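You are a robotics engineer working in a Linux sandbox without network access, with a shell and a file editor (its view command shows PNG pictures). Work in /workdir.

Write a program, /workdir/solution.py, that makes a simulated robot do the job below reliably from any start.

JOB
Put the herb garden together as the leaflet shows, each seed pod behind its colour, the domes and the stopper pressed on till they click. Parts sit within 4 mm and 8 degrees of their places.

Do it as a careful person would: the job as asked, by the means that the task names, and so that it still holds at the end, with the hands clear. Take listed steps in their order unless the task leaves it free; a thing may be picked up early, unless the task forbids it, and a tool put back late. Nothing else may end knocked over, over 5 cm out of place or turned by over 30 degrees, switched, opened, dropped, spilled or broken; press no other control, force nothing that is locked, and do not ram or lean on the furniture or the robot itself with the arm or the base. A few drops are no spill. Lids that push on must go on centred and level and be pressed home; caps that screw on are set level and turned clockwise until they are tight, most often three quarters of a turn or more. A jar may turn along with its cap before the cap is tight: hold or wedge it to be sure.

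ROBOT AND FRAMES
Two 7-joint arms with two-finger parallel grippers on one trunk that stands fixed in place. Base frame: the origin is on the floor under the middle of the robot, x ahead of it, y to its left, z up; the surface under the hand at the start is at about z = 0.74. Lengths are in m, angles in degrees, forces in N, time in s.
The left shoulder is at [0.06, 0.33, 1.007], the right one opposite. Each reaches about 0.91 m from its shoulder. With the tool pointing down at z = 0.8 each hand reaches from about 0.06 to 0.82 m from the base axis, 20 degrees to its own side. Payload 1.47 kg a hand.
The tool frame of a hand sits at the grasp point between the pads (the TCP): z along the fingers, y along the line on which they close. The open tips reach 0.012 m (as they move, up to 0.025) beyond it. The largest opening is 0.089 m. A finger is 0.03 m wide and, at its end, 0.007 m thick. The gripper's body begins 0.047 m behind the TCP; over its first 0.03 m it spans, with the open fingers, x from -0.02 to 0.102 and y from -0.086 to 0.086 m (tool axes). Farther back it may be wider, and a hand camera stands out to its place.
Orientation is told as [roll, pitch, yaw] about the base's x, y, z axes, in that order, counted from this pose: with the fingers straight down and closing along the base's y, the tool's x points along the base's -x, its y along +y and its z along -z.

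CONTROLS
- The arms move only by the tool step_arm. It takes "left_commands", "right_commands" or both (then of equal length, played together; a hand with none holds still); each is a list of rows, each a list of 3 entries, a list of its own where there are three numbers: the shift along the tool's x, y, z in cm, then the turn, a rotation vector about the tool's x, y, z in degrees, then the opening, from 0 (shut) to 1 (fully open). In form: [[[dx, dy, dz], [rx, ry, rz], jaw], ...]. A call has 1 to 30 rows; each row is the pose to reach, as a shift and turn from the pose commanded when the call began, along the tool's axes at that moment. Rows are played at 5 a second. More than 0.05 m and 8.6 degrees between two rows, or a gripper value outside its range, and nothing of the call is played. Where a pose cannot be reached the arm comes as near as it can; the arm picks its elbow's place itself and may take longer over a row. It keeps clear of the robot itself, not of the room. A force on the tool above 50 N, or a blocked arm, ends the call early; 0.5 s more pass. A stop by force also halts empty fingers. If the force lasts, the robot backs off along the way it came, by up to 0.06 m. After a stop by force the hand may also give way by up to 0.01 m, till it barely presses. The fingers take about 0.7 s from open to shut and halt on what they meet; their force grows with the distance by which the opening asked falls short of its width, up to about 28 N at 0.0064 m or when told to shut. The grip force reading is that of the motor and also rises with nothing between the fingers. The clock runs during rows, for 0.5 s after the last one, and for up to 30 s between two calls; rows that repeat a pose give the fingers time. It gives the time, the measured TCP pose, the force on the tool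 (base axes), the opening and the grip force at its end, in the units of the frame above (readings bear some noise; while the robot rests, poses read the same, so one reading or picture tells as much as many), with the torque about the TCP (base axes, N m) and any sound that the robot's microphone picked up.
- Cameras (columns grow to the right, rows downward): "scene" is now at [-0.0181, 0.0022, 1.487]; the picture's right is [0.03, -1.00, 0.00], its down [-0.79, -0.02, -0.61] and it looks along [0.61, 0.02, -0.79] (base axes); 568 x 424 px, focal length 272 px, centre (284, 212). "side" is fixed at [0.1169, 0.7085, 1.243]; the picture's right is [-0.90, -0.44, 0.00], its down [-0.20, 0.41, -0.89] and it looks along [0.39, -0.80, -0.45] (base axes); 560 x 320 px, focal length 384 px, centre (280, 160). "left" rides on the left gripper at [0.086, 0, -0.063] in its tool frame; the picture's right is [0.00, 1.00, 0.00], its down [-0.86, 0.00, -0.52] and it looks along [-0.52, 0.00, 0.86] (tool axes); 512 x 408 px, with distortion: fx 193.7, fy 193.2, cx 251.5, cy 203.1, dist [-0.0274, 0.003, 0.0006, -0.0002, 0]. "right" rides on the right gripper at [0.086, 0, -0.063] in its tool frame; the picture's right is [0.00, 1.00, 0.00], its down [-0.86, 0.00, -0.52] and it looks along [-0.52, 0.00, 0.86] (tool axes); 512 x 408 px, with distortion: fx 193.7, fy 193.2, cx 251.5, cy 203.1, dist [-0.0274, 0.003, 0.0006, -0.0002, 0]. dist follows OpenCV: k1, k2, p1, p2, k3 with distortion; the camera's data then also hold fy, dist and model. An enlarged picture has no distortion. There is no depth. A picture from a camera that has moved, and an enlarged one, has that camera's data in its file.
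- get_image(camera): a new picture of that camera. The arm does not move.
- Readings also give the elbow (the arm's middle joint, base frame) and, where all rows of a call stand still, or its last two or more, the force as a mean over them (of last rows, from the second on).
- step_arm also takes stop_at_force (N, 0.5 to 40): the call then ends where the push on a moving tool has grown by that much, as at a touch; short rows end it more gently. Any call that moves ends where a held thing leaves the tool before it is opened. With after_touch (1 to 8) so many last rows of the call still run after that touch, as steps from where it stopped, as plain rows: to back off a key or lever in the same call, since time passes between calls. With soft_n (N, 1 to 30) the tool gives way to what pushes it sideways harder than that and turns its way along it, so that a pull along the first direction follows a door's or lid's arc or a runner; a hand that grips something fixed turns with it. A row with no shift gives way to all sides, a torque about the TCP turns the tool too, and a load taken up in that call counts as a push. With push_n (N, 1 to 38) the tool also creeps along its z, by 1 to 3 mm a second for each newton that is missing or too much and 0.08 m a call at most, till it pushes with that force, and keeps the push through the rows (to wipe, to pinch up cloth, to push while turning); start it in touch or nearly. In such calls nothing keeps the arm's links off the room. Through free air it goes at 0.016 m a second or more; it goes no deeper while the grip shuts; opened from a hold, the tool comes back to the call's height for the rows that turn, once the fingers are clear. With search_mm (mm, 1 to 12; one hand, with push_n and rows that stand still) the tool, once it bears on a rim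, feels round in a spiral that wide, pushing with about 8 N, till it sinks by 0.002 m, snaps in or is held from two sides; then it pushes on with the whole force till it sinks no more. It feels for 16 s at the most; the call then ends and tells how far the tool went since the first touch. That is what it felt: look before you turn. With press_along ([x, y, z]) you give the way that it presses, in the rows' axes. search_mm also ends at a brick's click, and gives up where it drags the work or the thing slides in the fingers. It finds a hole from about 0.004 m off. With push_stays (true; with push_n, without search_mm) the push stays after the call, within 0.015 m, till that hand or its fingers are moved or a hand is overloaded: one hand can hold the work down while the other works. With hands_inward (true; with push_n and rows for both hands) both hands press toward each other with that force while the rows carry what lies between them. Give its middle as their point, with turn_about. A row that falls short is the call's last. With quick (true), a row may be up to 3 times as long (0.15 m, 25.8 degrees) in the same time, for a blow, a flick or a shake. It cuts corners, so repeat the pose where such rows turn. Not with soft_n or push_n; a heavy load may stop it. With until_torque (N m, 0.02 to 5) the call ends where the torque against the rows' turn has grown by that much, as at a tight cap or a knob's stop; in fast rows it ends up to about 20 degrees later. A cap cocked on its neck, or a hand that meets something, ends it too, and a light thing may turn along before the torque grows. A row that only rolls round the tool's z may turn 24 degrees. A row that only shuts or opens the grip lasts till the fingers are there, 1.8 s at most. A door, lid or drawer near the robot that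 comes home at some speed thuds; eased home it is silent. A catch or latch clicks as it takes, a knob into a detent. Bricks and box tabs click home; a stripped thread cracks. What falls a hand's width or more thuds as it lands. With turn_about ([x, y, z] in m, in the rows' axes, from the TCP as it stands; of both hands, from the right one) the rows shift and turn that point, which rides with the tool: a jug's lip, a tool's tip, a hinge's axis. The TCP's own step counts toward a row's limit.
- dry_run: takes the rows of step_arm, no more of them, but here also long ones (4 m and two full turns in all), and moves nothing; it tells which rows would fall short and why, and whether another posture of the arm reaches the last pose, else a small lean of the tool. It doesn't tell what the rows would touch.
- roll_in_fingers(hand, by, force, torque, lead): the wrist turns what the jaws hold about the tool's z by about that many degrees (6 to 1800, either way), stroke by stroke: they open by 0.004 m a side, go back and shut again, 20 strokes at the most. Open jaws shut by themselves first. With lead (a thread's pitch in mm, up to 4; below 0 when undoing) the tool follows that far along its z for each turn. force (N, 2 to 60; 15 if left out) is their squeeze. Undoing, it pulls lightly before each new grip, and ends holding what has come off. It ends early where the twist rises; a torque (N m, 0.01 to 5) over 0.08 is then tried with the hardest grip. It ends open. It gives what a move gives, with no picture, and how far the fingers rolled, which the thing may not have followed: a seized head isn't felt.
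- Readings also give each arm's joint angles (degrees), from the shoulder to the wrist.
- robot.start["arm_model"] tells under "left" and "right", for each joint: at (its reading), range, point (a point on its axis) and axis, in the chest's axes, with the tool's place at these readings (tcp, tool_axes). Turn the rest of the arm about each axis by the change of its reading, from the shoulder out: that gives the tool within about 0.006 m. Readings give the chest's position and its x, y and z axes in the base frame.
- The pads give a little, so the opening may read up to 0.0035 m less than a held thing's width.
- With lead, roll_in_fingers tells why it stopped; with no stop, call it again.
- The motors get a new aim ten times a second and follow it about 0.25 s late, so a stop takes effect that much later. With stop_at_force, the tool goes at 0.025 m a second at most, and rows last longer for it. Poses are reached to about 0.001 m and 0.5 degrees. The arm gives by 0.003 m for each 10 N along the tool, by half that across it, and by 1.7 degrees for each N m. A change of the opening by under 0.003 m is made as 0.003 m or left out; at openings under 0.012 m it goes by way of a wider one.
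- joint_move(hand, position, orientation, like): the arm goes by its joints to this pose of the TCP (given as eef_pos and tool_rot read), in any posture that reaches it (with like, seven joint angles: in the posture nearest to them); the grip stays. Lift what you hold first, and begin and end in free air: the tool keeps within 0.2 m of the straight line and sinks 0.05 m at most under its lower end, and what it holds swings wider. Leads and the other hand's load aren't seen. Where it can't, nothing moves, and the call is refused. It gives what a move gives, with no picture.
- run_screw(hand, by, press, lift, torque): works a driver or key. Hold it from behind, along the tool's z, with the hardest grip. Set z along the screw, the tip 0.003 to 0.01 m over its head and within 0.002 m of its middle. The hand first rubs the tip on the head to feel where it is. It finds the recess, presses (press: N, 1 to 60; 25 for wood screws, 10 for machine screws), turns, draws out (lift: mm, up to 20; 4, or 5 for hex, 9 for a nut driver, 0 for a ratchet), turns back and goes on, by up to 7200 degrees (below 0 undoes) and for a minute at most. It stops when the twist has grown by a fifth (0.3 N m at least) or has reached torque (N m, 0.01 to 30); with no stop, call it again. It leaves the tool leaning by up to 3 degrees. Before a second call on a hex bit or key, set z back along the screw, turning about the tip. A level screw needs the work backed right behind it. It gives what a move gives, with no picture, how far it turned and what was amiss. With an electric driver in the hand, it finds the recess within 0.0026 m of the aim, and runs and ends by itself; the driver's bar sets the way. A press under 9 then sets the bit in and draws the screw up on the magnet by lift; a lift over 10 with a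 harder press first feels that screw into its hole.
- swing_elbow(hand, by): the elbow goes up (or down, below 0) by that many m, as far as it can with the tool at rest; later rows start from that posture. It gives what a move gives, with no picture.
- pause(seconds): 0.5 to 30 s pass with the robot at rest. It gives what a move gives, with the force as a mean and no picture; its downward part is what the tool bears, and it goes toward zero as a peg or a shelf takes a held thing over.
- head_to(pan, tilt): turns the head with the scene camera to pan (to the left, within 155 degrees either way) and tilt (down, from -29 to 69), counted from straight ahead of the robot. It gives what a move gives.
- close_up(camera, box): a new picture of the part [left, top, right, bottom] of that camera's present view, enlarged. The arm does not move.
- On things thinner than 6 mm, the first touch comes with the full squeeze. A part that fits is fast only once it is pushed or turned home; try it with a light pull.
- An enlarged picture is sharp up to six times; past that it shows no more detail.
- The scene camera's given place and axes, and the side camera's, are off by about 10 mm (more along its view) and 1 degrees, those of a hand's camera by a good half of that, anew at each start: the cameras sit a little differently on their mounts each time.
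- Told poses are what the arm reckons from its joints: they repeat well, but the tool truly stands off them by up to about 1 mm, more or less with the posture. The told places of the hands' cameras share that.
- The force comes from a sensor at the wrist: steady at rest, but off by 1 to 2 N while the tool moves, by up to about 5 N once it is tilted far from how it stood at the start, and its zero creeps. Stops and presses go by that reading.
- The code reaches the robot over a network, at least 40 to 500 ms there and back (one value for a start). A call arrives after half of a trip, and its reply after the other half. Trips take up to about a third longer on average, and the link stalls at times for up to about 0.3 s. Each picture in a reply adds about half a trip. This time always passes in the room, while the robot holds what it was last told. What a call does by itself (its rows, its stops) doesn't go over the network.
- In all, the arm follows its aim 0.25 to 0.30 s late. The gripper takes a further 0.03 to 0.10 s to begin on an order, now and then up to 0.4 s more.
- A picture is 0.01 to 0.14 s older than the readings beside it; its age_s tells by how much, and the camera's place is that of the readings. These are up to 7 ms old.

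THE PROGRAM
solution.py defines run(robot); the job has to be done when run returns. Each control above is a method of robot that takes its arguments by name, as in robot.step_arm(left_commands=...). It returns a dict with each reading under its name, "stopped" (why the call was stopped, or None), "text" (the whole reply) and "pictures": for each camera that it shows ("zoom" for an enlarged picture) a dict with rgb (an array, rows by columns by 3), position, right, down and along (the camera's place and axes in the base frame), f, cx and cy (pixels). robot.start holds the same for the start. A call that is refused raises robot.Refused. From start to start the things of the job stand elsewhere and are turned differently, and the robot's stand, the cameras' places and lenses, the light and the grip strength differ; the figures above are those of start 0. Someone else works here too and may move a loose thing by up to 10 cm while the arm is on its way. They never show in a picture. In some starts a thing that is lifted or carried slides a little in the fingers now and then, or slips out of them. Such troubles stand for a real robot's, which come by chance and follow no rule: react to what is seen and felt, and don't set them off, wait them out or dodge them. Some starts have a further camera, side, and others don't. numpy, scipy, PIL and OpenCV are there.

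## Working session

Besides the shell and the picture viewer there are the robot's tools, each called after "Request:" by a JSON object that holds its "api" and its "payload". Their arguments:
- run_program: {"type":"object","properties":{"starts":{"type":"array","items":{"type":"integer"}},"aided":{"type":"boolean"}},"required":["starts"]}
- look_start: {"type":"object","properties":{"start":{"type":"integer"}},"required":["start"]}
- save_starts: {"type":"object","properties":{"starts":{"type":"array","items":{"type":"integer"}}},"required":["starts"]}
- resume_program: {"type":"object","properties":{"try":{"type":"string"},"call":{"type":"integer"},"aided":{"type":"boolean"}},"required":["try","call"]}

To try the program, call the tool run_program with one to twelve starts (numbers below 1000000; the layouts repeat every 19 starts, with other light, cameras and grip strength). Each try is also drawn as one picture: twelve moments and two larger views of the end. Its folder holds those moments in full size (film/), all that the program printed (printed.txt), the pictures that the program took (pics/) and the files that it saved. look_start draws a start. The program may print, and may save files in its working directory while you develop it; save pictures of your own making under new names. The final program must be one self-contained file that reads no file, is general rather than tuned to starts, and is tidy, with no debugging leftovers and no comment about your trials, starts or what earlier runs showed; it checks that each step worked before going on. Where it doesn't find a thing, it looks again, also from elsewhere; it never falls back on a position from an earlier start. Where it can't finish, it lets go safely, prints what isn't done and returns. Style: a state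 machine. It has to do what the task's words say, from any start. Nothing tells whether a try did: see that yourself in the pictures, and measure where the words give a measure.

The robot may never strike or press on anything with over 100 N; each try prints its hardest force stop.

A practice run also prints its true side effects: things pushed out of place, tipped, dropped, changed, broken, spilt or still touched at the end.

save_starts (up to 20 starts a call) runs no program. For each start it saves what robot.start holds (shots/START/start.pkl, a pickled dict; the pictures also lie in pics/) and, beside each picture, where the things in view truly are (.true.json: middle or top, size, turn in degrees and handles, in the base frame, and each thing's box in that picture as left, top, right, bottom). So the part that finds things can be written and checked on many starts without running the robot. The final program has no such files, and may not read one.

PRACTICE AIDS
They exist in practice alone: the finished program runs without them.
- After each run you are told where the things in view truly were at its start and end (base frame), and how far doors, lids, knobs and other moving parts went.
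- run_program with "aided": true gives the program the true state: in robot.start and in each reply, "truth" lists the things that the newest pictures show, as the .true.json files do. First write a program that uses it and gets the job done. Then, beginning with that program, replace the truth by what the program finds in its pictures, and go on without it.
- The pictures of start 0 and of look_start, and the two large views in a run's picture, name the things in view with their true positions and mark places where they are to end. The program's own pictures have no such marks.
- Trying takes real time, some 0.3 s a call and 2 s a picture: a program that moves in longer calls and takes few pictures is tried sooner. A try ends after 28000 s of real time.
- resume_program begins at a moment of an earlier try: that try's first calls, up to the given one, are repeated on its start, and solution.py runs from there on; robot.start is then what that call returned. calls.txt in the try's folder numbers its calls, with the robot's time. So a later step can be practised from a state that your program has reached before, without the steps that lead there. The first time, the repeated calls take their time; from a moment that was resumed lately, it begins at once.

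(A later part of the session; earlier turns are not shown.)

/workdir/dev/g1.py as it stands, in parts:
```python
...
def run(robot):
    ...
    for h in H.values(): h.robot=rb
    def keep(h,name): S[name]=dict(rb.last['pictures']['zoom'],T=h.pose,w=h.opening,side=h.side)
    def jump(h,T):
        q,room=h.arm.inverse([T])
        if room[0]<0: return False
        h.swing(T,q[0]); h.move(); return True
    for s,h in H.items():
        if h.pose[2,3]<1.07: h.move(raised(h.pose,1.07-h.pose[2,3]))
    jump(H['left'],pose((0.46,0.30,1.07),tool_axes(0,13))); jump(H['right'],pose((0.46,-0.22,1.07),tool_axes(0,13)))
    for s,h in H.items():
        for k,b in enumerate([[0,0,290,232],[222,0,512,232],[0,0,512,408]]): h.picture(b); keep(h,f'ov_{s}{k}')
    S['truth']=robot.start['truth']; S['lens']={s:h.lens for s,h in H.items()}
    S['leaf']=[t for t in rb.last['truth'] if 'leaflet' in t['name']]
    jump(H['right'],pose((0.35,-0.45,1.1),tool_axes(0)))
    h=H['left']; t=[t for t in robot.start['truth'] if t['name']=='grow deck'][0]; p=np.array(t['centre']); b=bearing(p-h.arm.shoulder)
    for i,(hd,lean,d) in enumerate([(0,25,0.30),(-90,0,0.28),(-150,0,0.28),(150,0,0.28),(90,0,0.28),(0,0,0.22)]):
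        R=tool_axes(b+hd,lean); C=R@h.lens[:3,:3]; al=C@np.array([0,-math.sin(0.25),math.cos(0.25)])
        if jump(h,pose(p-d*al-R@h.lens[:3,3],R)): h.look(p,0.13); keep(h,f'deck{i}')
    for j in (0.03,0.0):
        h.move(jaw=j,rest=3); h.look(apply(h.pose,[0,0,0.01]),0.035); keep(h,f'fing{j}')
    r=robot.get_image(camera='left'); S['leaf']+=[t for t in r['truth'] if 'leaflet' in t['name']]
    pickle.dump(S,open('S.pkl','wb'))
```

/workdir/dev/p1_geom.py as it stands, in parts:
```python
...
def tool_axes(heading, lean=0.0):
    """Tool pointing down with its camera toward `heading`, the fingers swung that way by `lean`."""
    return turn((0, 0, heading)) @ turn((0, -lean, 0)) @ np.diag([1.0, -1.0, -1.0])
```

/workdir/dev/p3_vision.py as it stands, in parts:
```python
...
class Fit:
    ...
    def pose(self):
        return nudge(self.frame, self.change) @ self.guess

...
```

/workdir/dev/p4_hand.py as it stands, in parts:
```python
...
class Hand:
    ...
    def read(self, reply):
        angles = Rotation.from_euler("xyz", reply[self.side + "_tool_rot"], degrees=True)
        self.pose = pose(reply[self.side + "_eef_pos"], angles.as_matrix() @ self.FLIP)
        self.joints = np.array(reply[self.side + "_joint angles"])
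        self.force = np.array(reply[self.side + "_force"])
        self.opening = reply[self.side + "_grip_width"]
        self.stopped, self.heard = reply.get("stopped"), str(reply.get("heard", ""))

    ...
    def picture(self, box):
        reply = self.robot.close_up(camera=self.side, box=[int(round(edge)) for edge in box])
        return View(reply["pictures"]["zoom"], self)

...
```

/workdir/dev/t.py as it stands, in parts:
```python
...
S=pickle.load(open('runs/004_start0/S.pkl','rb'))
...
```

View /workdir/pics/m.png

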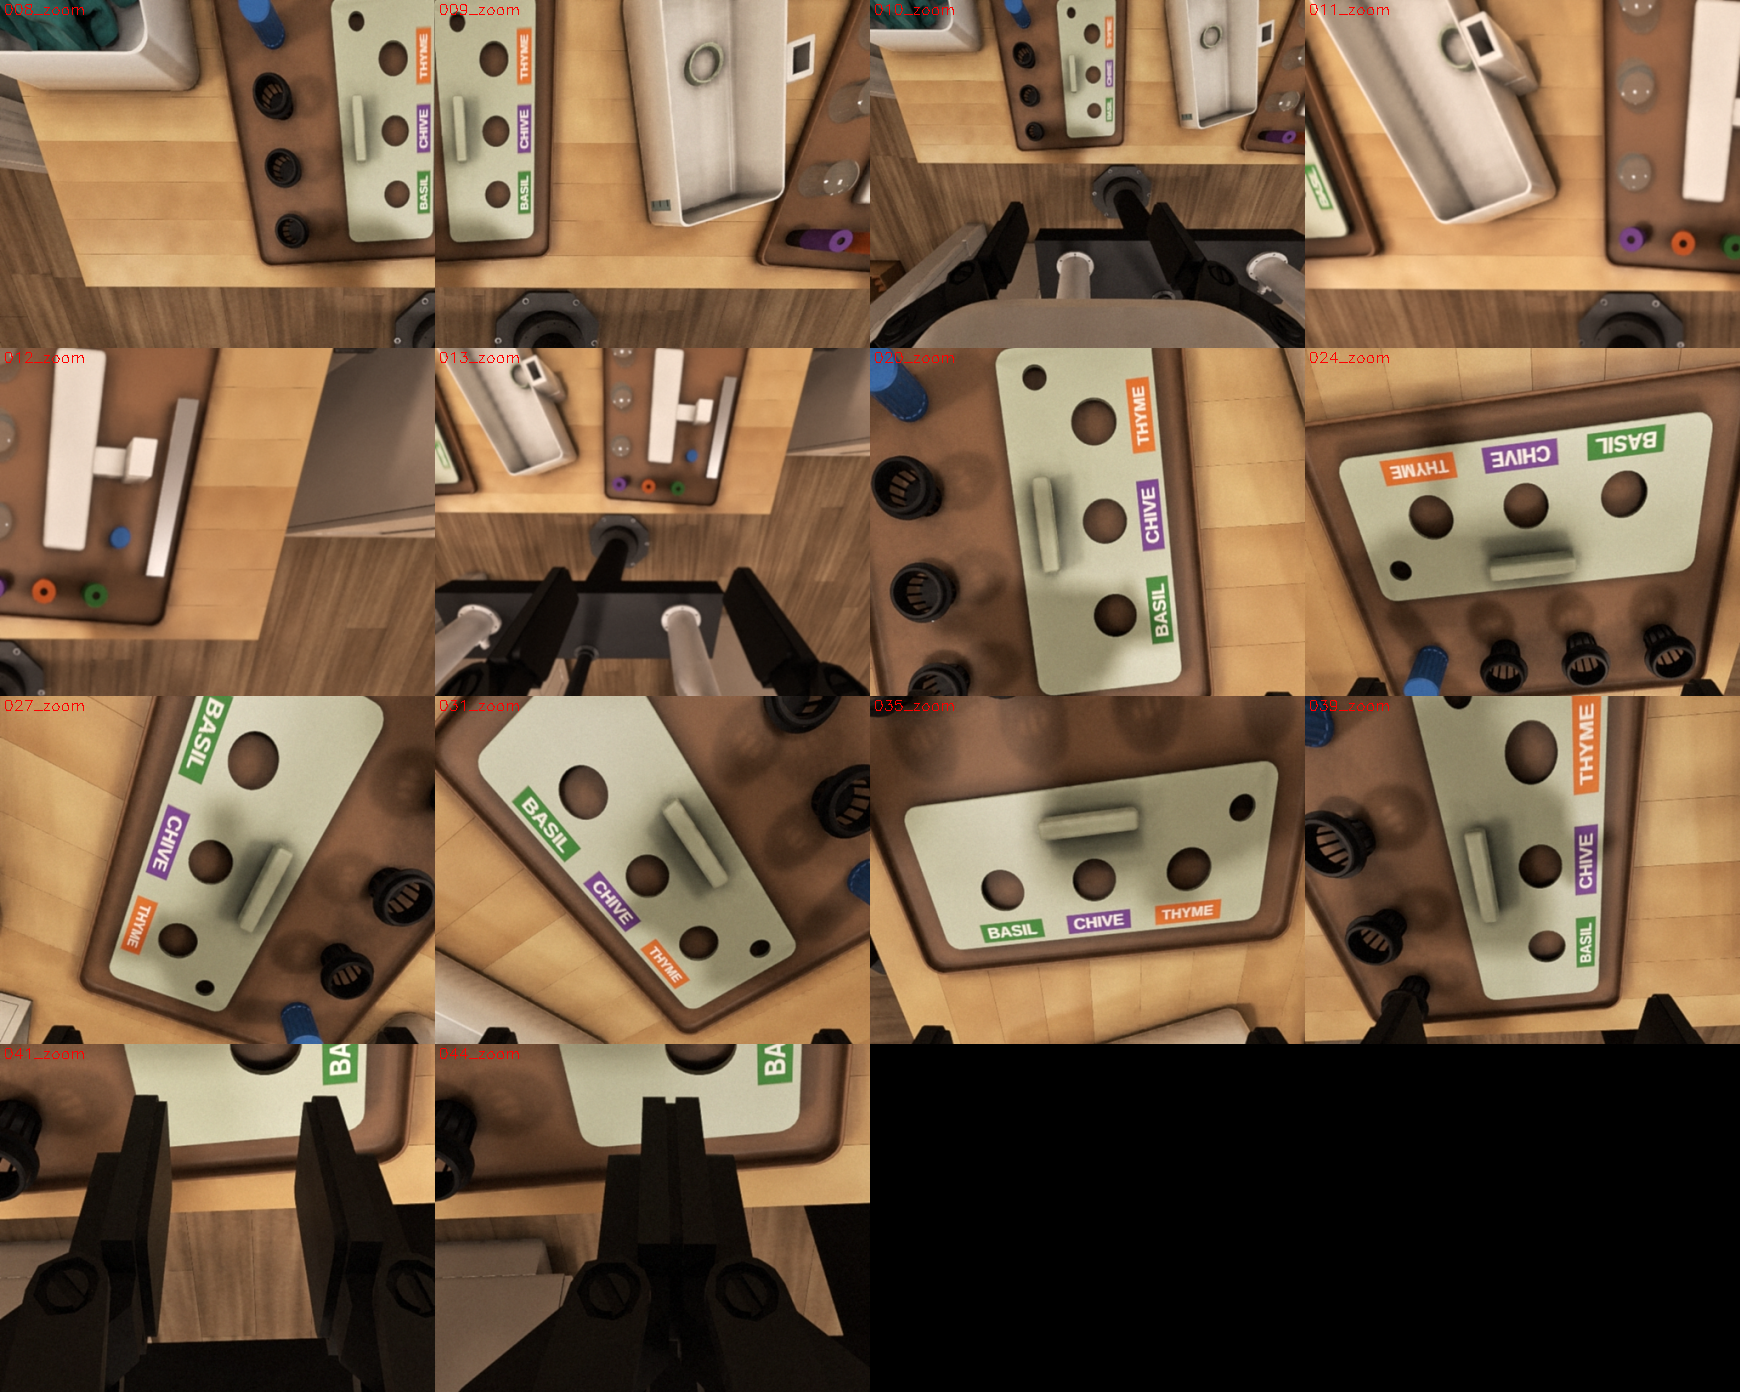

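```bash
cd /workdir/dev; python - <<'EOF'
s=open('g1.py').read()
a=s.index("    jump(H['left'],pose((0.46"); b=s.index("    S['truth']")
s=s[:a]+"""    for k,(yl,yr) in enumerate([(0.42,-0.14),(0.14,-0.42)]):
        order=[('left',yl),('right',yr)][::1 if k==0 else -1]
        for s,y in order: jump(H[s],pose((0.41,y,1.10),tool_axes(0,32)))
        for s,y in order: H[s].picture([96,0,416,256]); keep(H[s],f'ov_{s}{k}'); S.setdefault('leaf',[]).extend(t for t in rb.last['truth'] if 'leaflet' in t['name'])
"""+s[b:]
s=s.replace("    S['leaf']=[t for t in rb.last['truth'] if 'leaflet' in t['name']]\n","")
s=s.replace("    r=robot.get_image(camera='left'); S['leaf']+=[t for t in r['truth'] if 'leaflet' in t['name']]\n","")
open('g1.py','w').write(s)
EOF
cat p1_geom.py kin.py p2_shape.py p2b_parts.py p3_vision.py p4_hand.py g1.py > ../solution.py; python -m py_compile ../solution.py; tail -28 g1.py
```

```text
    S={}; H={s:Hand(robot,s) for s in ('left','right')}
    cu=robot.close_up
    class Rb:
        def __getattr__(s,k): return getattr(robot,k)
        def close_up(s,**kw):
            r=cu(**kw); s.last=r; return r
    rb=Rb()
    for h in H.values(): h.robot=rb
    def keep(h,name): S[name]=dict(rb.last['pictures']['zoom'],T=h.pose,w=h.opening,side=h.side)
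    def jump(h,T):
        q,room=h.arm.inverse([T])
        if room[0]<0: return False
        h.swing(T,q[0]); h.move(); return True
    for s,h in H.items():
        if h.pose[2,3]<1.07: h.move(raised(h.pose,1.07-h.pose[2,3]))
    for k,(yl,yr) in enumerate([(0.42,-0.14),(0.14,-0.42)]):
        order=[('left',yl),('right',yr)][::1 if k==0 else -1]
        for s,y in order: jump(H[s],pose((0.41,y,1.10),tool_axes(0,32)))
        for s,y in order: H[s].picture([96,0,416,256]); keep(H[s],f'ov_{s}{k}'); S.setdefault('leaf',[]).extend(t for t in rb.last['truth'] if 'leaflet' in t['name'])
    S['truth']=robot.start['truth']; S['lens']={s:h.lens for s,h in H.items()}
    jump(H['right'],pose((0.35,-0.45,1.1),tool_axes(0)))
    h=H['left']; t=[t for t in robot.start['truth'] if t['name']=='grow deck'][0]; p=np.array(t['centre']); b=bearing(p-h.arm.shoulder)
    for i,(hd,lean,d) in enumerate([(0,25,0.30),(-90,0,0.28),(-150,0,0.28),(150,0,0.28),(90,0,0.28),(0,0,0.22)]):
        R=tool_axes(b+hd,lean); C=R@h.lens[:3,:3]; al=C@np.array([0,-math.sin(0.25),math.cos(0.25)])
        if jump(h,pose(p-d*al-R@h.lens[:3,3],R)): h.look(p,0.13); keep(h,f'deck{i}')
    for j in (0.03,0.0):
        h.move(jaw=j,rest=3); h.look(apply(h.pose,[0,0,0.01]),0.035); keep(h,f'fing{j}')
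    pickle.dump(S,open('S.pkl','wb'))
```

Request:
{"api": "run_program", "payload": {"starts": [1,5,6,8,11,12,13,14,15,16,17,18], "aided": true}}

```text
start 1: the program ran to its end; ended at 48 s after 37 calls; force stops 0; side effects: none; picture: runs/017_start1/film.png
truly, at the start (base frame, m): herb garden tank middle [0.504, 0.152, 0.775], turned 22.0 degrees; filter cartridge middle [0.649, 0.527, 0.77], turned -88.0 degrees; grow deck middle [0.541, 0.39, 0.76], turned 2.0 degrees; net basket middle [0.422, 0.519, 0.766], turned -88.0 degrees; basil seed pod middle [0.411, -0.224, 0.772], turned -85.0 degrees; net basket middle [0.498, 0.522, 0.766], turned -88.0 degrees; chive seed pod middle [0.4, -0.099, 0.772], turned -85.0 degrees; net basket middle [0.574, 0.524, 0.766], turned -88.0 degrees; thyme seed pod middle [0.406, -0.161, 0.772], turned -85.0 degrees; lamp post middle [0.54, -0.294, 0.752], turned -85.0 degrees; grow lamp middle [0.562, -0.201, 0.761], turned -175.0 degrees; sprouting dome middle [0.643, -0.074, 0.761], turned -85.0 degrees; sprouting dome middle [0.566, -0.081, 0.761], turned -85.0 degrees; sprouting dome middle [0.476, -0.089, 0.761], turned -85.0 degrees; filler stopper middle [0.483, -0.245, 0.755], turned -85.0 degrees; brown parts tray middle [0.53, -0.183, 0.747], turned -85.0 degrees
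truly, at the end (base frame, m): herb garden tank middle [0.504, 0.152, 0.775], turned 22.0 degrees; filter cartridge middle [0.649, 0.527, 0.77], turned -88.0 degrees; grow deck middle [0.541, 0.39, 0.76], turned 2.0 degrees; net basket middle [0.422, 0.519, 0.766], turned -88.0 degrees; basil seed pod middle [0.411, -0.224, 0.772], turned -85.0 degrees; net basket middle [0.498, 0.522, 0.766], turned -88.0 degrees; chive seed pod middle [0.4, -0.099, 0.772], turned -85.0 degrees; net basket middle [0.574, 0.524, 0.766], turned -88.0 degrees; thyme seed pod middle [0.406, -0.161, 0.772], turned -85.0 degrees; lamp post middle [0.54, -0.294, 0.752], turned -85.0 degrees; grow lamp middle [0.562, -0.201, 0.761], turned -175.0 degrees; sprouting dome middle [0.643, -0.074, 0.761], turned -85.0 degrees; sprouting dome middle [0.566, -0.081, 0.761], turned -85.0 degrees; sprouting dome middle [0.476, -0.089, 0.761], turned -85.0 degrees; filler stopper middle [0.483, -0.245, 0.755], turned -85.0 degrees; brown parts tray middle [0.539, 0.445, 0.747], turned -88.0 degrees

start 5: the program ran to its end; ended at 46 s after 37 calls; force stops 0; side effects: none; picture: runs/017_start5/film.png
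truly, at the start (base frame, m): herb garden tank middle [0.534, 0.027, 0.775], turned -38.0 degrees; filter cartridge middle [0.636, 0.426, 0.77], turned -89.0 degrees; grow deck middle [0.526, 0.291, 0.76], turned 1.0 degrees; net basket middle [0.409, 0.423, 0.766], turned -89.0 degrees; basil seed pod middle [0.41, -0.305, 0.772], turned -90.0 degrees; net basket middle [0.485, 0.424, 0.766], turned -89.0 degrees; chive seed pod middle [0.41, -0.18, 0.772], turned -90.0 degrees; net basket middle [0.561, 0.425, 0.766], turned -89.0 degrees; thyme seed pod middle [0.41, -0.242, 0.772], turned -90.0 degrees; lamp post middle [0.532, -0.387, 0.752], turned -90.0 degrees; grow lamp middle [0.562, -0.296, 0.761], turned -180.0 degrees; sprouting dome middle [0.654, -0.177, 0.761], turned -90.0 degrees; sprouting dome middle [0.58, -0.168, 0.761], turned -54.0 degrees; sprouting dome middle [0.487, -0.177, 0.761], turned -90.0 degrees; filler stopper middle [0.48, -0.333, 0.755], turned -90.0 degrees; brown parts tray middle [0.532, -0.275, 0.747], turned -90.0 degrees
truly, at the end (base frame, m): herb garden tank middle [0.534, 0.027, 0.775], turned -38.0 degrees; filter cartridge middle [0.636, 0.426, 0.77], turned -89.0 degrees; grow deck middle [0.526, 0.291, 0.76], turned 1.0 degrees; net basket middle [0.409, 0.423, 0.766], turned -89.0 degrees; basil seed pod middle [0.41, -0.305, 0.772], turned -90.0 degrees; net basket middle [0.485, 0.424, 0.766], turned -89.0 degrees; chive seed pod middle [0.41, -0.18, 0.772], turned -90.0 degrees; net basket middle [0.561, 0.425, 0.766], turned -89.0 degrees; thyme seed pod middle [0.41, -0.242, 0.772], turned -90.0 degrees; lamp post middle [0.532, -0.387, 0.752], turned -90.0 degrees; grow lamp middle [0.562, -0.296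, 0.761], turned -180.0 degrees; sprouting dome middle [0.654, -0.177, 0.761], turned -90.0 degrees; sprouting dome middle [0.58, -0.168, 0.761], turned -54.0 degrees; sprouting dome middle [0.487, -0.177, 0.761], turned -90.0 degrees; filler stopper middle [0.48, -0.333, 0.755], turned -90.0 degrees; brown parts tray middle [0.525, 0.346, 0.747], turned -89.0 degrees

start 6: the program ran to its end; ended at 54 s after 37 calls; force stops 0; side effects: none; picture: runs/017_start6/film.png
truly, at the start (base frame, m): herb garden tank middle [0.546, -0.108, 0.775], turned -12.0 degrees; filter cartridge middle [0.634, 0.275, 0.77], turned -90.0 degrees; grow deck middle [0.521, 0.143, 0.76], turned 0.0 degrees; net basket middle [0.407, 0.276, 0.766], turned -90.0 degrees; basil seed pod middle [0.387, -0.413, 0.772], turned -88.0 degrees; net basket middle [0.483, 0.276, 0.766], turned -90.0 degrees; chive seed pod middle [0.383, -0.288, 0.772], turned -88.0 degrees; net basket middle [0.559, 0.276, 0.766], turned -90.0 degrees; thyme seed pod middle [0.385, -0.35, 0.772], turned -88.0 degrees; lamp post middle [0.511, -0.491, 0.752], turned -88.0 degrees; grow lamp middle [0.539, -0.399, 0.761], turned -178.0 degrees; sprouting dome middle [0.627, -0.278, 0.761], turned -88.0 degrees; sprouting dome middle [0.55, -0.28, 0.761], turned -88.0 degrees; sprouting dome middle [0.46, -0.283, 0.761], turned -88.0 degrees; filler stopper middle [0.458, -0.439, 0.755], turned -88.0 degrees; brown parts tray middle [0.508, -0.38, 0.747], turned -88.0 degrees
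truly, at the end (base frame, m): herb garden tank middle [0.546, -0.108, 0.775], turned -12.0 degrees; filter cartridge middle [0.634, 0.275, 0.77], turned -90.0 degrees; grow deck middle [0.521, 0.143, 0.76], turned 0.0 degrees; net basket middle [0.407, 0.276, 0.766], turned -90.0 degrees; basil seed pod middle [0.387, -0.413, 0.772], turned -88.0 degrees; net basket middle [0.483, 0.276, 0.766], turned -90.0 degrees; chive seed pod middle [0.383, -0.288, 0.772], turned -88.0 degrees; net basket middle [0.559, 0.276, 0.766], turned -90.0 degrees; thyme seed pod middle [0.385, -0.35, 0.772], turned -88.0 degrees; lamp post middle [0.511, -0.491, 0.752], turned -88.0 degrees; grow lamp middle [0.539, -0.399, 0.761], turned -178.0 degrees; sprouting dome middle [0.627, -0.278, 0.761], turned -88.0 degrees; sprouting dome middle [0.55, -0.28, 0.761], turned -88.0 degrees; sprouting dome middle [0.46, -0.283, 0.761], turned -88.0 degrees; filler stopper middle [0.458, -0.439, 0.755], turned -88.0 degrees; brown parts tray middle [0.522, 0.198, 0.747], turned -90.0 degrees

start 8: the program ran to its end; ended at 46 s after 36 calls; force stops 0; side effects: none; picture: runs/017_start8/film.png
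truly, at the start (base frame, m): herb garden tank middle [0.559, -0.004, 0.775], turned 173.0 degrees; filter cartridge middle [0.643, 0.341, 0.77], turned -88.0 degrees; grow deck middle [0.536, 0.204, 0.76], turned 2.0 degrees; net basket middle [0.416, 0.333, 0.766], turned -88.0 degrees; basil seed pod middle [0.412, -0.446, 0.772], turned -82.0 degrees; net basket middle [0.492, 0.335, 0.766], turned -88.0 degrees; chive seed pod middle [0.395, -0.322, 0.772], turned -82.0 degrees; net basket middle [0.568, 0.338, 0.766], turned -88.0 degrees; thyme seed pod middle [0.404, -0.383, 0.772], turned -82.0 degrees; lamp post middle [0.544, -0.51, 0.752], turned -82.0 degrees; grow lamp middle [0.562, -0.416, 0.761], turned -172.0 degrees; sprouting dome middle [0.643, -0.277, 0.761], turned 104.0 degrees; sprouting dome middle [0.56, -0.296, 0.761], turned -82.0 degrees; sprouting dome middle [0.471, -0.308, 0.761], turned -82.0 degrees; filler stopper middle [0.485, -0.464, 0.755], turned -82.0 degrees; brown parts tray middle [0.529, -0.399, 0.747], turned -82.0 degrees
truly, at the end (base frame, m): herb garden tank middle [0.559, -0.004, 0.775], turned 173.0 degrees; filter cartridge middle [0.643, 0.341, 0.77], turned -88.0 degrees; grow deck middle [0.536, 0.204, 0.76], turned 2.0 degrees; net basket middle [0.416, 0.333, 0.766], turned -88.0 degrees; basil seed pod middle [0.412, -0.446, 0.772], turned -82.0 degrees; net basket middle [0.492, 0.335, 0.766], turned -88.0 degrees; chive seed pod middle [0.395, -0.322, 0.772], turned -82.0 degrees; net basket middle [0.568, 0.338, 0.766], turned -88.0 degrees; thyme seed pod middle [0.404, -0.383, 0.772], turned -82.0 degrees; lamp post middle [0.544, -0.51, 0.752], turned -82.0 degrees; grow lamp middle [0.562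, -0.416, 0.761], turned -172.0 degrees; sprouting dome middle [0.643, -0.277, 0.761], turned 104.0 degrees; sprouting dome middle [0.56, -0.296, 0.761], turned -82.0 degrees; sprouting dome middle [0.471, -0.308, 0.761], turned -82.0 degrees; filler stopper middle [0.485, -0.464, 0.755], turned -82.0 degrees; brown parts tray middle [0.534, 0.259, 0.747], turned -88.0 degrees

start 11: the program ran to its end; ended at 49 s after 37 calls; force stops 0; side effects: none; picture: runs/017_start11/film.png
truly, at the start (base frame, m): herb garden tank middle [0.508, 0.042, 0.775], turned 142.0 degrees; filter cartridge middle [0.619, 0.428, 0.77], turned -88.0 degrees; grow deck middle [0.511, 0.292, 0.76], turned 2.0 degrees; net basket middle [0.392, 0.421, 0.766], turned -88.0 degrees; basil seed pod middle [0.406, -0.306, 0.772], turned -90.0 degrees; net basket middle [0.468, 0.424, 0.766], turned -88.0 degrees; chive seed pod middle [0.405, -0.181, 0.772], turned -90.0 degrees; net basket middle [0.544, 0.426, 0.766], turned -88.0 degrees; thyme seed pod middle [0.406, -0.243, 0.772], turned -90.0 degrees; lamp post middle [0.528, -0.387, 0.752], turned -90.0 degrees; grow lamp middle [0.558, -0.296, 0.761], turned -180.0 degrees; sprouting dome middle [0.649, -0.177, 0.761], turned -90.0 degrees; sprouting dome middle [0.572, -0.177, 0.761], turned -90.0 degrees; sprouting dome middle [0.463, -0.181, 0.761], turned -24.0 degrees; filler stopper middle [0.476, -0.334, 0.755], turned -90.0 degrees; brown parts tray middle [0.51, 0.347, 0.747], turned -88.0 degrees
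truly, at the end (base frame, m): herb garden tank middle [0.508, 0.042, 0.775], turned 142.0 degrees; filter cartridge middle [0.619, 0.428, 0.77], turned -88.0 degrees; grow deck middle [0.511, 0.292, 0.76], turned 2.0 degrees; net basket middle [0.392, 0.421, 0.766], turned -88.0 degrees; basil seed pod middle [0.406, -0.306, 0.772], turned -90.0 degrees; net basket middle [0.468, 0.424, 0.766], turned -88.0 degrees; chive seed pod middle [0.405, -0.181, 0.772], turned -90.0 degrees; net basket middle [0.544, 0.426, 0.766], turned -88.0 degrees; thyme seed pod middle [0.406, -0.243, 0.772], turned -90.0 degrees; lamp post middle [0.528, -0.387, 0.752], turned -90.0 degrees; grow lamp middle [0.558, -0.296, 0.761], turned -180.0 degrees; sprouting dome middle [0.649, -0.177, 0.761], turned -90.0 degrees; sprouting dome middle [0.572, -0.177, 0.761], turned -90.0 degrees; sprouting dome middle [0.463, -0.181, 0.761], turned -24.0 degrees; filler stopper middle [0.476, -0.334, 0.755], turned -90.0 degrees; brown parts tray middle [0.51, 0.347, 0.747], turned -88.0 degrees

start 12: the program ran to its end; ended at 58 s after 38 calls; force stops 0; side effects: none; picture: runs/017_start12/film.png
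truly, at the start (base frame, m): herb garden tank middle [0.522, 0.006, 0.775], turned 9.0 degrees; filter cartridge middle [0.634, 0.384, 0.77], turned -87.0 degrees; grow deck middle [0.528, 0.246, 0.76], turned 3.0 degrees; net basket middle [0.407, 0.373, 0.766], turned -87.0 degrees; basil seed pod middle [0.384, -0.291, 0.772], turned -90.0 degrees; net basket middle [0.483, 0.377, 0.766], turned -87.0 degrees; chive seed pod middle [0.384, -0.166, 0.772], turned -90.0 degrees; net basket middle [0.559, 0.38, 0.766], turned -87.0 degrees; thyme seed pod middle [0.384, -0.228, 0.772], turned -90.0 degrees; lamp post middle [0.506, -0.373, 0.752], turned -90.0 degrees; grow lamp middle [0.536, -0.282, 0.761], turned 180.0 degrees; sprouting dome middle [0.628, -0.164, 0.761], turned -90.0 degrees; sprouting dome middle [0.551, -0.163, 0.761], turned -90.0 degrees; sprouting dome middle [0.461, -0.163, 0.761], turned -90.0 degrees; filler stopper middle [0.454, -0.319, 0.755], turned -90.0 degrees; brown parts tray middle [0.506, -0.261, 0.747], turned -90.0 degrees
truly, at the end (base frame, m): herb garden tank middle [0.522, 0.006, 0.775], turned 9.0 degrees; filter cartridge middle [0.634, 0.384, 0.77], turned -87.0 degrees; grow deck middle [0.528, 0.246, 0.76], turned 3.0 degrees; net basket middle [0.407, 0.373, 0.766], turned -87.0 degrees; basil seed pod middle [0.384, -0.291, 0.772], turned -90.0 degrees; net basket middle [0.483, 0.377, 0.766], turned -87.0 degrees; chive seed pod middle [0.384, -0.166, 0.772], turned -90.0 degrees; net basket middle [0.559, 0.38, 0.766], turned -87.0 degrees; thyme seed pod middle [0.384, -0.228, 0.772], turned -90.0 degrees; lamp post middle [0.506, -0.373, 0.752], turned -90.0 degrees; grow lamp middle [0.536, -0.282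, 0.761], turned 180.0 degrees; sprouting dome middle [0.628, -0.164, 0.761], turned -90.0 degrees; sprouting dome middle [0.551, -0.163, 0.761], turned -90.0 degrees; sprouting dome middle [0.461, -0.163, 0.761], turned -90.0 degrees; filler stopper middle [0.454, -0.319, 0.755], turned -90.0 degrees; brown parts tray middle [0.526, 0.301, 0.747], turned -87.0 degrees

start 13: the program ran to its end; ended at 52 s after 38 calls; force stops 0; side effects: none; picture: runs/017_start13/film.png
truly, at the start (base frame, m): herb garden tank middle [0.523, -0.053, 0.775], turned 35.0 degrees; filter cartridge middle [0.648, 0.331, 0.77], turned -89.0 degrees; grow deck middle [0.537, 0.197, 0.76], turned 1.0 degrees; net basket middle [0.421, 0.329, 0.766], turned -89.0 degrees; basil seed pod middle [0.401, -0.403, 0.772], turned -88.0 degrees; net basket middle [0.497, 0.33, 0.766], turned -89.0 degrees; chive seed pod middle [0.396, -0.278, 0.772], turned -88.0 degrees; net basket middle [0.573, 0.33, 0.766], turned -89.0 degrees; thyme seed pod middle [0.398, -0.34, 0.772], turned -88.0 degrees; lamp post middle [0.526, -0.48, 0.752], turned -88.0 degrees; grow lamp middle [0.552, -0.388, 0.761], turned -178.0 degrees; sprouting dome middle [0.64, -0.265, 0.761], turned -88.0 degrees; sprouting dome middle [0.563, -0.268, 0.761], turned -88.0 degrees; sprouting dome middle [0.473, -0.272, 0.761], turned -88.0 degrees; filler stopper middle [0.472, -0.428, 0.755], turned -88.0 degrees; brown parts tray middle [0.522, -0.368, 0.747], turned -88.0 degrees
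truly, at the end (base frame, m): herb garden tank middle [0.523, -0.053, 0.775], turned 35.0 degrees; filter cartridge middle [0.648, 0.331, 0.77], turned -89.0 degrees; grow deck middle [0.537, 0.197, 0.76], turned 1.0 degrees; net basket middle [0.421, 0.329, 0.766], turned -89.0 degrees; basil seed pod middle [0.401, -0.403, 0.772], turned -88.0 degrees; net basket middle [0.497, 0.33, 0.766], turned -89.0 degrees; chive seed pod middle [0.396, -0.278, 0.772], turned -88.0 degrees; net basket middle [0.573, 0.33, 0.766], turned -89.0 degrees; thyme seed pod middle [0.398, -0.34, 0.772], turned -88.0 degrees; lamp post middle [0.526, -0.48, 0.752], turned -88.0 degrees; grow lamp middle [0.552, -0.388, 0.761], turned -178.0 degrees; sprouting dome middle [0.64, -0.265, 0.761], turned -88.0 degrees; sprouting dome middle [0.563, -0.268, 0.761], turned -88.0 degrees; sprouting dome middle [0.473, -0.272, 0.761], turned -88.0 degrees; filler stopper middle [0.472, -0.428, 0.755], turned -88.0 degrees; brown parts tray middle [0.537, 0.252, 0.747], turned -89.0 degrees

start 14: the program ran to its end; ended at 64 s after 37 calls; force stops 0; side effects: none; picture: runs/017_start14/film.png
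truly, at the start (base frame, m): herb garden tank middle [0.665, 0.029, 0.775], turned -162.0 degrees; filter cartridge middle [0.735, 0.431, 0.77], turned -87.0 degrees; grow deck middle [0.63, 0.292, 0.76], turned 3.0 degrees; net basket middle [0.508, 0.418, 0.766], turned -87.0 degrees; basil seed pod middle [0.491, -0.283, 0.772], turned -94.0 degrees; net basket middle [0.584, 0.423, 0.766], turned -87.0 degrees; chive seed pod middle [0.499, -0.158, 0.772], turned -94.0 degrees; net basket middle [0.66, 0.427, 0.766], turned -87.0 degrees; thyme seed pod middle [0.495, -0.22, 0.772], turned -94.0 degrees; lamp post middle [0.607, -0.373, 0.752], turned -94.0 degrees; grow lamp middle [0.643, -0.284, 0.761], turned 176.0 degrees; sprouting dome middle [0.743, -0.172, 0.761], turned -94.0 degrees; sprouting dome middle [0.666, -0.166, 0.761], turned -94.0 degrees; sprouting dome middle [0.576, -0.16, 0.761], turned -94.0 degrees; filler stopper middle [0.559, -0.315, 0.755], turned -94.0 degrees; brown parts tray middle [0.627, 0.347, 0.747], turned -87.0 degrees
truly, at the end (base frame, m): herb garden tank middle [0.665, 0.029, 0.775], turned -162.0 degrees; filter cartridge middle [0.735, 0.431, 0.77], turned -87.0 degrees; grow deck middle [0.63, 0.292, 0.76], turned 3.0 degrees; net basket middle [0.508, 0.418, 0.766], turned -87.0 degrees; basil seed pod middle [0.491, -0.283, 0.772], turned -94.0 degrees; net basket middle [0.584, 0.423, 0.766], turned -87.0 degrees; chive seed pod middle [0.499, -0.158, 0.772], turned -94.0 degrees; net basket middle [0.66, 0.427, 0.766], turned -87.0 degrees; thyme seed pod middle [0.495, -0.22, 0.772], turned -94.0 degrees; lamp post middle [0.607, -0.373, 0.752], turned -94.0 degrees; grow lamp middle [0.643, -0.284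, 0.761], turned 176.0 degrees; sprouting dome middle [0.743, -0.172, 0.761], turned -94.0 degrees; sprouting dome middle [0.666, -0.166, 0.761], turned -94.0 degrees; sprouting dome middle [0.576, -0.16, 0.761], turned -94.0 degrees; filler stopper middle [0.559, -0.315, 0.755], turned -94.0 degrees; brown parts tray middle [0.627, 0.347, 0.747], turned -87.0 degrees

start 15: the program ran to its end; ended at 58 s after 36 calls; force stops 0; side effects: none; picture: runs/017_start15/film.png
truly, at the start (base frame, m): herb garden tank middle [0.602, -0.02, 0.775], turned 17.0 degrees; filter cartridge middle [0.682, 0.427, 0.77], turned -86.0 degrees; grow deck middle [0.579, 0.287, 0.76], turned 4.0 degrees; net basket middle [0.456, 0.413, 0.766], turned -86.0 degrees; basil seed pod middle [0.47, -0.329, 0.772], turned -88.0 degrees; net basket middle [0.532, 0.418, 0.766], turned -86.0 degrees; chive seed pod middle [0.466, -0.204, 0.772], turned -88.0 degrees; net basket middle [0.608, 0.422, 0.766], turned -86.0 degrees; thyme seed pod middle [0.468, -0.266, 0.772], turned -88.0 degrees; lamp post middle [0.595, -0.407, 0.752], turned -88.0 degrees; grow lamp middle [0.622, -0.315, 0.761], turned -178.0 degrees; sprouting dome middle [0.728, -0.21, 0.761], turned 76.0 degrees; sprouting dome middle [0.614, -0.191, 0.761], turned -115.0 degrees; sprouting dome middle [0.528, -0.218, 0.761], turned 78.0 degrees; filler stopper middle [0.541, -0.355, 0.755], turned -88.0 degrees; brown parts tray middle [0.591, -0.295, 0.747], turned -88.0 degrees
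truly, at the end (base frame, m): herb garden tank middle [0.602, -0.02, 0.775], turned 17.0 degrees; filter cartridge middle [0.682, 0.427, 0.77], turned -86.0 degrees; grow deck middle [0.579, 0.287, 0.76], turned 4.0 degrees; net basket middle [0.456, 0.413, 0.766], turned -86.0 degrees; basil seed pod middle [0.47, -0.329, 0.772], turned -88.0 degrees; net basket middle [0.532, 0.418, 0.766], turned -86.0 degrees; chive seed pod middle [0.466, -0.204, 0.772], turned -88.0 degrees; net basket middle [0.608, 0.422, 0.766], turned -86.0 degrees; thyme seed pod middle [0.468, -0.266, 0.772], turned -88.0 degrees; lamp post middle [0.595, -0.407, 0.752], turned -88.0 degrees; grow lamp middle [0.622, -0.315, 0.761], turned -178.0 degrees; sprouting dome middle [0.728, -0.21, 0.761], turned 76.0 degrees; sprouting dome middle [0.614, -0.191, 0.761], turned -115.0 degrees; sprouting dome middle [0.528, -0.218, 0.761], turned 78.0 degrees; filler stopper middle [0.541, -0.355, 0.755], turned -88.0 degrees; brown parts tray middle [0.576, 0.342, 0.747], turned -86.0 degrees

start 16: the program ran to its end; ended at 47 s after 37 calls; force stops 0; side effects: none; picture: runs/017_start16/film.png
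truly, at the start (base frame, m): herb garden tank middle [0.531, 0.058, 0.775], turned -174.0 degrees; filter cartridge middle [0.635, 0.401, 0.77], turned -88.0 degrees; grow deck middle [0.529, 0.264, 0.76], turned 2.0 degrees; net basket middle [0.409, 0.393, 0.766], turned -88.0 degrees; basil seed pod middle [0.385, -0.299, 0.772], turned -92.0 degrees; net basket middle [0.485, 0.396, 0.766], turned -88.0 degrees; chive seed pod middle [0.389, -0.174, 0.772], turned -92.0 degrees; net basket middle [0.561, 0.398, 0.766], turned -88.0 degrees; thyme seed pod middle [0.387, -0.236, 0.772], turned -92.0 degrees; lamp post middle [0.504, -0.386, 0.752], turned -92.0 degrees; grow lamp middle [0.537, -0.295, 0.761], turned 178.0 degrees; sprouting dome middle [0.633, -0.18, 0.761], turned -92.0 degrees; sprouting dome middle [0.556, -0.177, 0.761], turned -92.0 degrees; sprouting dome middle [0.466, -0.174, 0.761], turned -92.0 degrees; filler stopper middle [0.454, -0.33, 0.755], turned -92.0 degrees; brown parts tray middle [0.507, -0.274, 0.747], turned -92.0 degrees
truly, at the end (base frame, m): herb garden tank middle [0.531, 0.058, 0.775], turned -174.0 degrees; filter cartridge middle [0.635, 0.401, 0.77], turned -88.0 degrees; grow deck middle [0.529, 0.264, 0.76], turned 2.0 degrees; net basket middle [0.409, 0.393, 0.766], turned -88.0 degrees; basil seed pod middle [0.385, -0.299, 0.772], turned -92.0 degrees; net basket middle [0.485, 0.396, 0.766], turned -88.0 degrees; chive seed pod middle [0.389, -0.174, 0.772], turned -92.0 degrees; net basket middle [0.561, 0.398, 0.766], turned -88.0 degrees; thyme seed pod middle [0.387, -0.236, 0.772], turned -92.0 degrees; lamp post middle [0.504, -0.386, 0.752], turned -92.0 degrees; grow lamp middle [0.537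, -0.295, 0.761], turned 178.0 degrees; sprouting dome middle [0.633, -0.18, 0.761], turned -92.0 degrees; sprouting dome middle [0.556, -0.177, 0.761], turned -92.0 degrees; sprouting dome middle [0.466, -0.174, 0.761], turned -92.0 degrees; filler stopper middle [0.454, -0.33, 0.755], turned -92.0 degrees; brown parts tray middle [0.526, 0.319, 0.747], turned -88.0 degrees

start 17: the program ran to its end; ended at 47 s after 37 calls; force stops 0; side effects: none; picture: runs/017_start17/film.png
truly, at the start (base frame, m): herb garden tank middle [0.528, 0.089, 0.775], turned 2.0 degrees; filter cartridge middle [0.643, 0.46, 0.77], turned -91.0 degrees; grow deck middle [0.529, 0.33, 0.76], turned -1.0 degrees; net basket middle [0.416, 0.465, 0.766], turned -91.0 degrees; basil seed pod middle [0.41, -0.255, 0.772], turned -90.0 degrees; net basket middle [0.492, 0.463, 0.766], turned -91.0 degrees; chive seed pod middle [0.41, -0.13, 0.772], turned -90.0 degrees; net basket middle [0.568, 0.462, 0.766], turned -91.0 degrees; thyme seed pod middle [0.41, -0.192, 0.772], turned -90.0 degrees; lamp post middle [0.532, -0.337, 0.752], turned -90.0 degrees; grow lamp middle [0.562, -0.246, 0.761], turned 180.0 degrees; sprouting dome middle [0.654, -0.127, 0.761], turned -90.0 degrees; sprouting dome middle [0.587, -0.114, 0.761], turned -148.0 degrees; sprouting dome middle [0.487, -0.127, 0.761], turned -90.0 degrees; filler stopper middle [0.48, -0.283, 0.755], turned -90.0 degrees; brown parts tray middle [0.532, -0.225, 0.747], turned -90.0 degrees
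truly, at the end (base frame, m): herb garden tank middle [0.528, 0.089, 0.775], turned 2.0 degrees; filter cartridge middle [0.643, 0.46, 0.77], turned -91.0 degrees; grow deck middle [0.529, 0.33, 0.76], turned -1.0 degrees; net basket middle [0.416, 0.465, 0.766], turned -91.0 degrees; basil seed pod middle [0.41, -0.255, 0.772], turned -90.0 degrees; net basket middle [0.492, 0.463, 0.766], turned -91.0 degrees; chive seed pod middle [0.41, -0.13, 0.772], turned -90.0 degrees; net basket middle [0.568, 0.462, 0.766], turned -91.0 degrees; thyme seed pod middle [0.41, -0.192, 0.772], turned -90.0 degrees; lamp post middle [0.532, -0.337, 0.752], turned -90.0 degrees; grow lamp middle [0.562, -0.246, 0.761], turned 180.0 degrees; sprouting dome middle [0.654, -0.127, 0.761], turned -90.0 degrees; sprouting dome middle [0.587, -0.114, 0.761], turned -148.0 degrees; sprouting dome middle [0.487, -0.127, 0.761], turned -90.0 degrees; filler stopper middle [0.48, -0.283, 0.755], turned -90.0 degrees; brown parts tray middle [0.53, 0.385, 0.747], turned -91.0 degrees

start 18: the program ran to its end; ended at 53 s after 38 calls; force stops 0; side effects: none; picture: runs/017_start18/film.png
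truly, at the start (base frame, m): herb garden tank middle [0.52, 0.058, 0.775], turned -1.0 degrees; filter cartridge middle [0.649, 0.422, 0.77], turned -91.0 degrees; grow deck middle [0.535, 0.291, 0.76], turned -1.0 degrees; net basket middle [0.422, 0.425, 0.766], turned -91.0 degrees; basil seed pod middle [0.41, -0.255, 0.772], turned -90.0 degrees; net basket middle [0.498, 0.424, 0.766], turned -91.0 degrees; chive seed pod middle [0.41, -0.13, 0.772], turned -90.0 degrees; net basket middle [0.574, 0.423, 0.766], turned -91.0 degrees; thyme seed pod middle [0.41, -0.192, 0.772], turned -90.0 degrees; lamp post middle [0.532, -0.337, 0.752], turned -90.0 degrees; grow lamp middle [0.562, -0.246, 0.761], turned 180.0 degrees; sprouting dome middle [0.654, -0.127, 0.761], turned -90.0 degrees; sprouting dome middle [0.582, -0.114, 0.761], turned -45.0 degrees; sprouting dome middle [0.487, -0.127, 0.761], turned -90.0 degrees; filler stopper middle [0.48, -0.283, 0.755], turned -90.0 degrees; brown parts tray middle [0.532, -0.225, 0.747], turned -90.0 degrees
truly, at the end (base frame, m): herb garden tank middle [0.52, 0.058, 0.775], turned -1.0 degrees; filter cartridge middle [0.649, 0.422, 0.77], turned -91.0 degrees; grow deck middle [0.535, 0.291, 0.76], turned -1.0 degrees; net basket middle [0.422, 0.425, 0.766], turned -91.0 degrees; basil seed pod middle [0.41, -0.255, 0.772], turned -90.0 degrees; net basket middle [0.498, 0.424, 0.766], turned -91.0 degrees; chive seed pod middle [0.41, -0.13, 0.772], turned -90.0 degrees; net basket middle [0.574, 0.423, 0.766], turned -91.0 degrees; thyme seed pod middle [0.41, -0.192, 0.772], turned -90.0 degrees; lamp post middle [0.532, -0.337, 0.752], turned -90.0 degrees; grow lamp middle [0.562, -0.246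, 0.761], turned 180.0 degrees; sprouting dome middle [0.654, -0.127, 0.761], turned -90.0 degrees; sprouting dome middle [0.582, -0.114, 0.761], turned -45.0 degrees; sprouting dome middle [0.487, -0.127, 0.761], turned -90.0 degrees; filler stopper middle [0.48, -0.283, 0.755], turned -90.0 degrees; brown parts tray middle [0.536, 0.346, 0.747], turned -91.0 degrees
```

```bash
cd /workdir; python - <<'EOF'
import pickle,glob,cv2,numpy as np
ims=[]
for n in (1,5,6,8,11,12,13,14,15,16,17,18):
    S=pickle.load(open(f'runs/017_start{n}/S.pkl','rb'))
    print(n,[(t['centre'],t['yaw'],t['size']) for t in S['leaf'][:1]], [t['centre'][:2] for t in S['truth'] if 'tank' in t['name']])
    if n in (1,6,12,14,15): ims+= [S[k]['rgb'] for k in ('ov_left0','ov_left1','ov_right0','ov_right1')]
M=np.vstack([np.hstack(ims[i:i+4]) for i in range(0,len(ims),4)])
cv2.imwrite('pics/m.png',cv2.resize(M,None,fx=0.8,fy=0.8,interpolation=cv2.INTER_AREA)[...,::-1])
EOF
```

```text
1 [] [[0.504, 0.152]]
5 [] [[0.534, 0.027]]
6 [] [[0.546, -0.108]]
8 [] [[0.559, -0.004]]
11 [] [[0.508, 0.042]]
12 [] [[0.522, 0.006]]
13 [] [[0.523, -0.053]]
14 [] [[0.665, 0.029]]
15 [] [[0.602, -0.02]]
16 [] [[0.531, 0.058]]
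17 [] [[0.528, 0.089]]
18 [] [[0.52, 0.058]]
```

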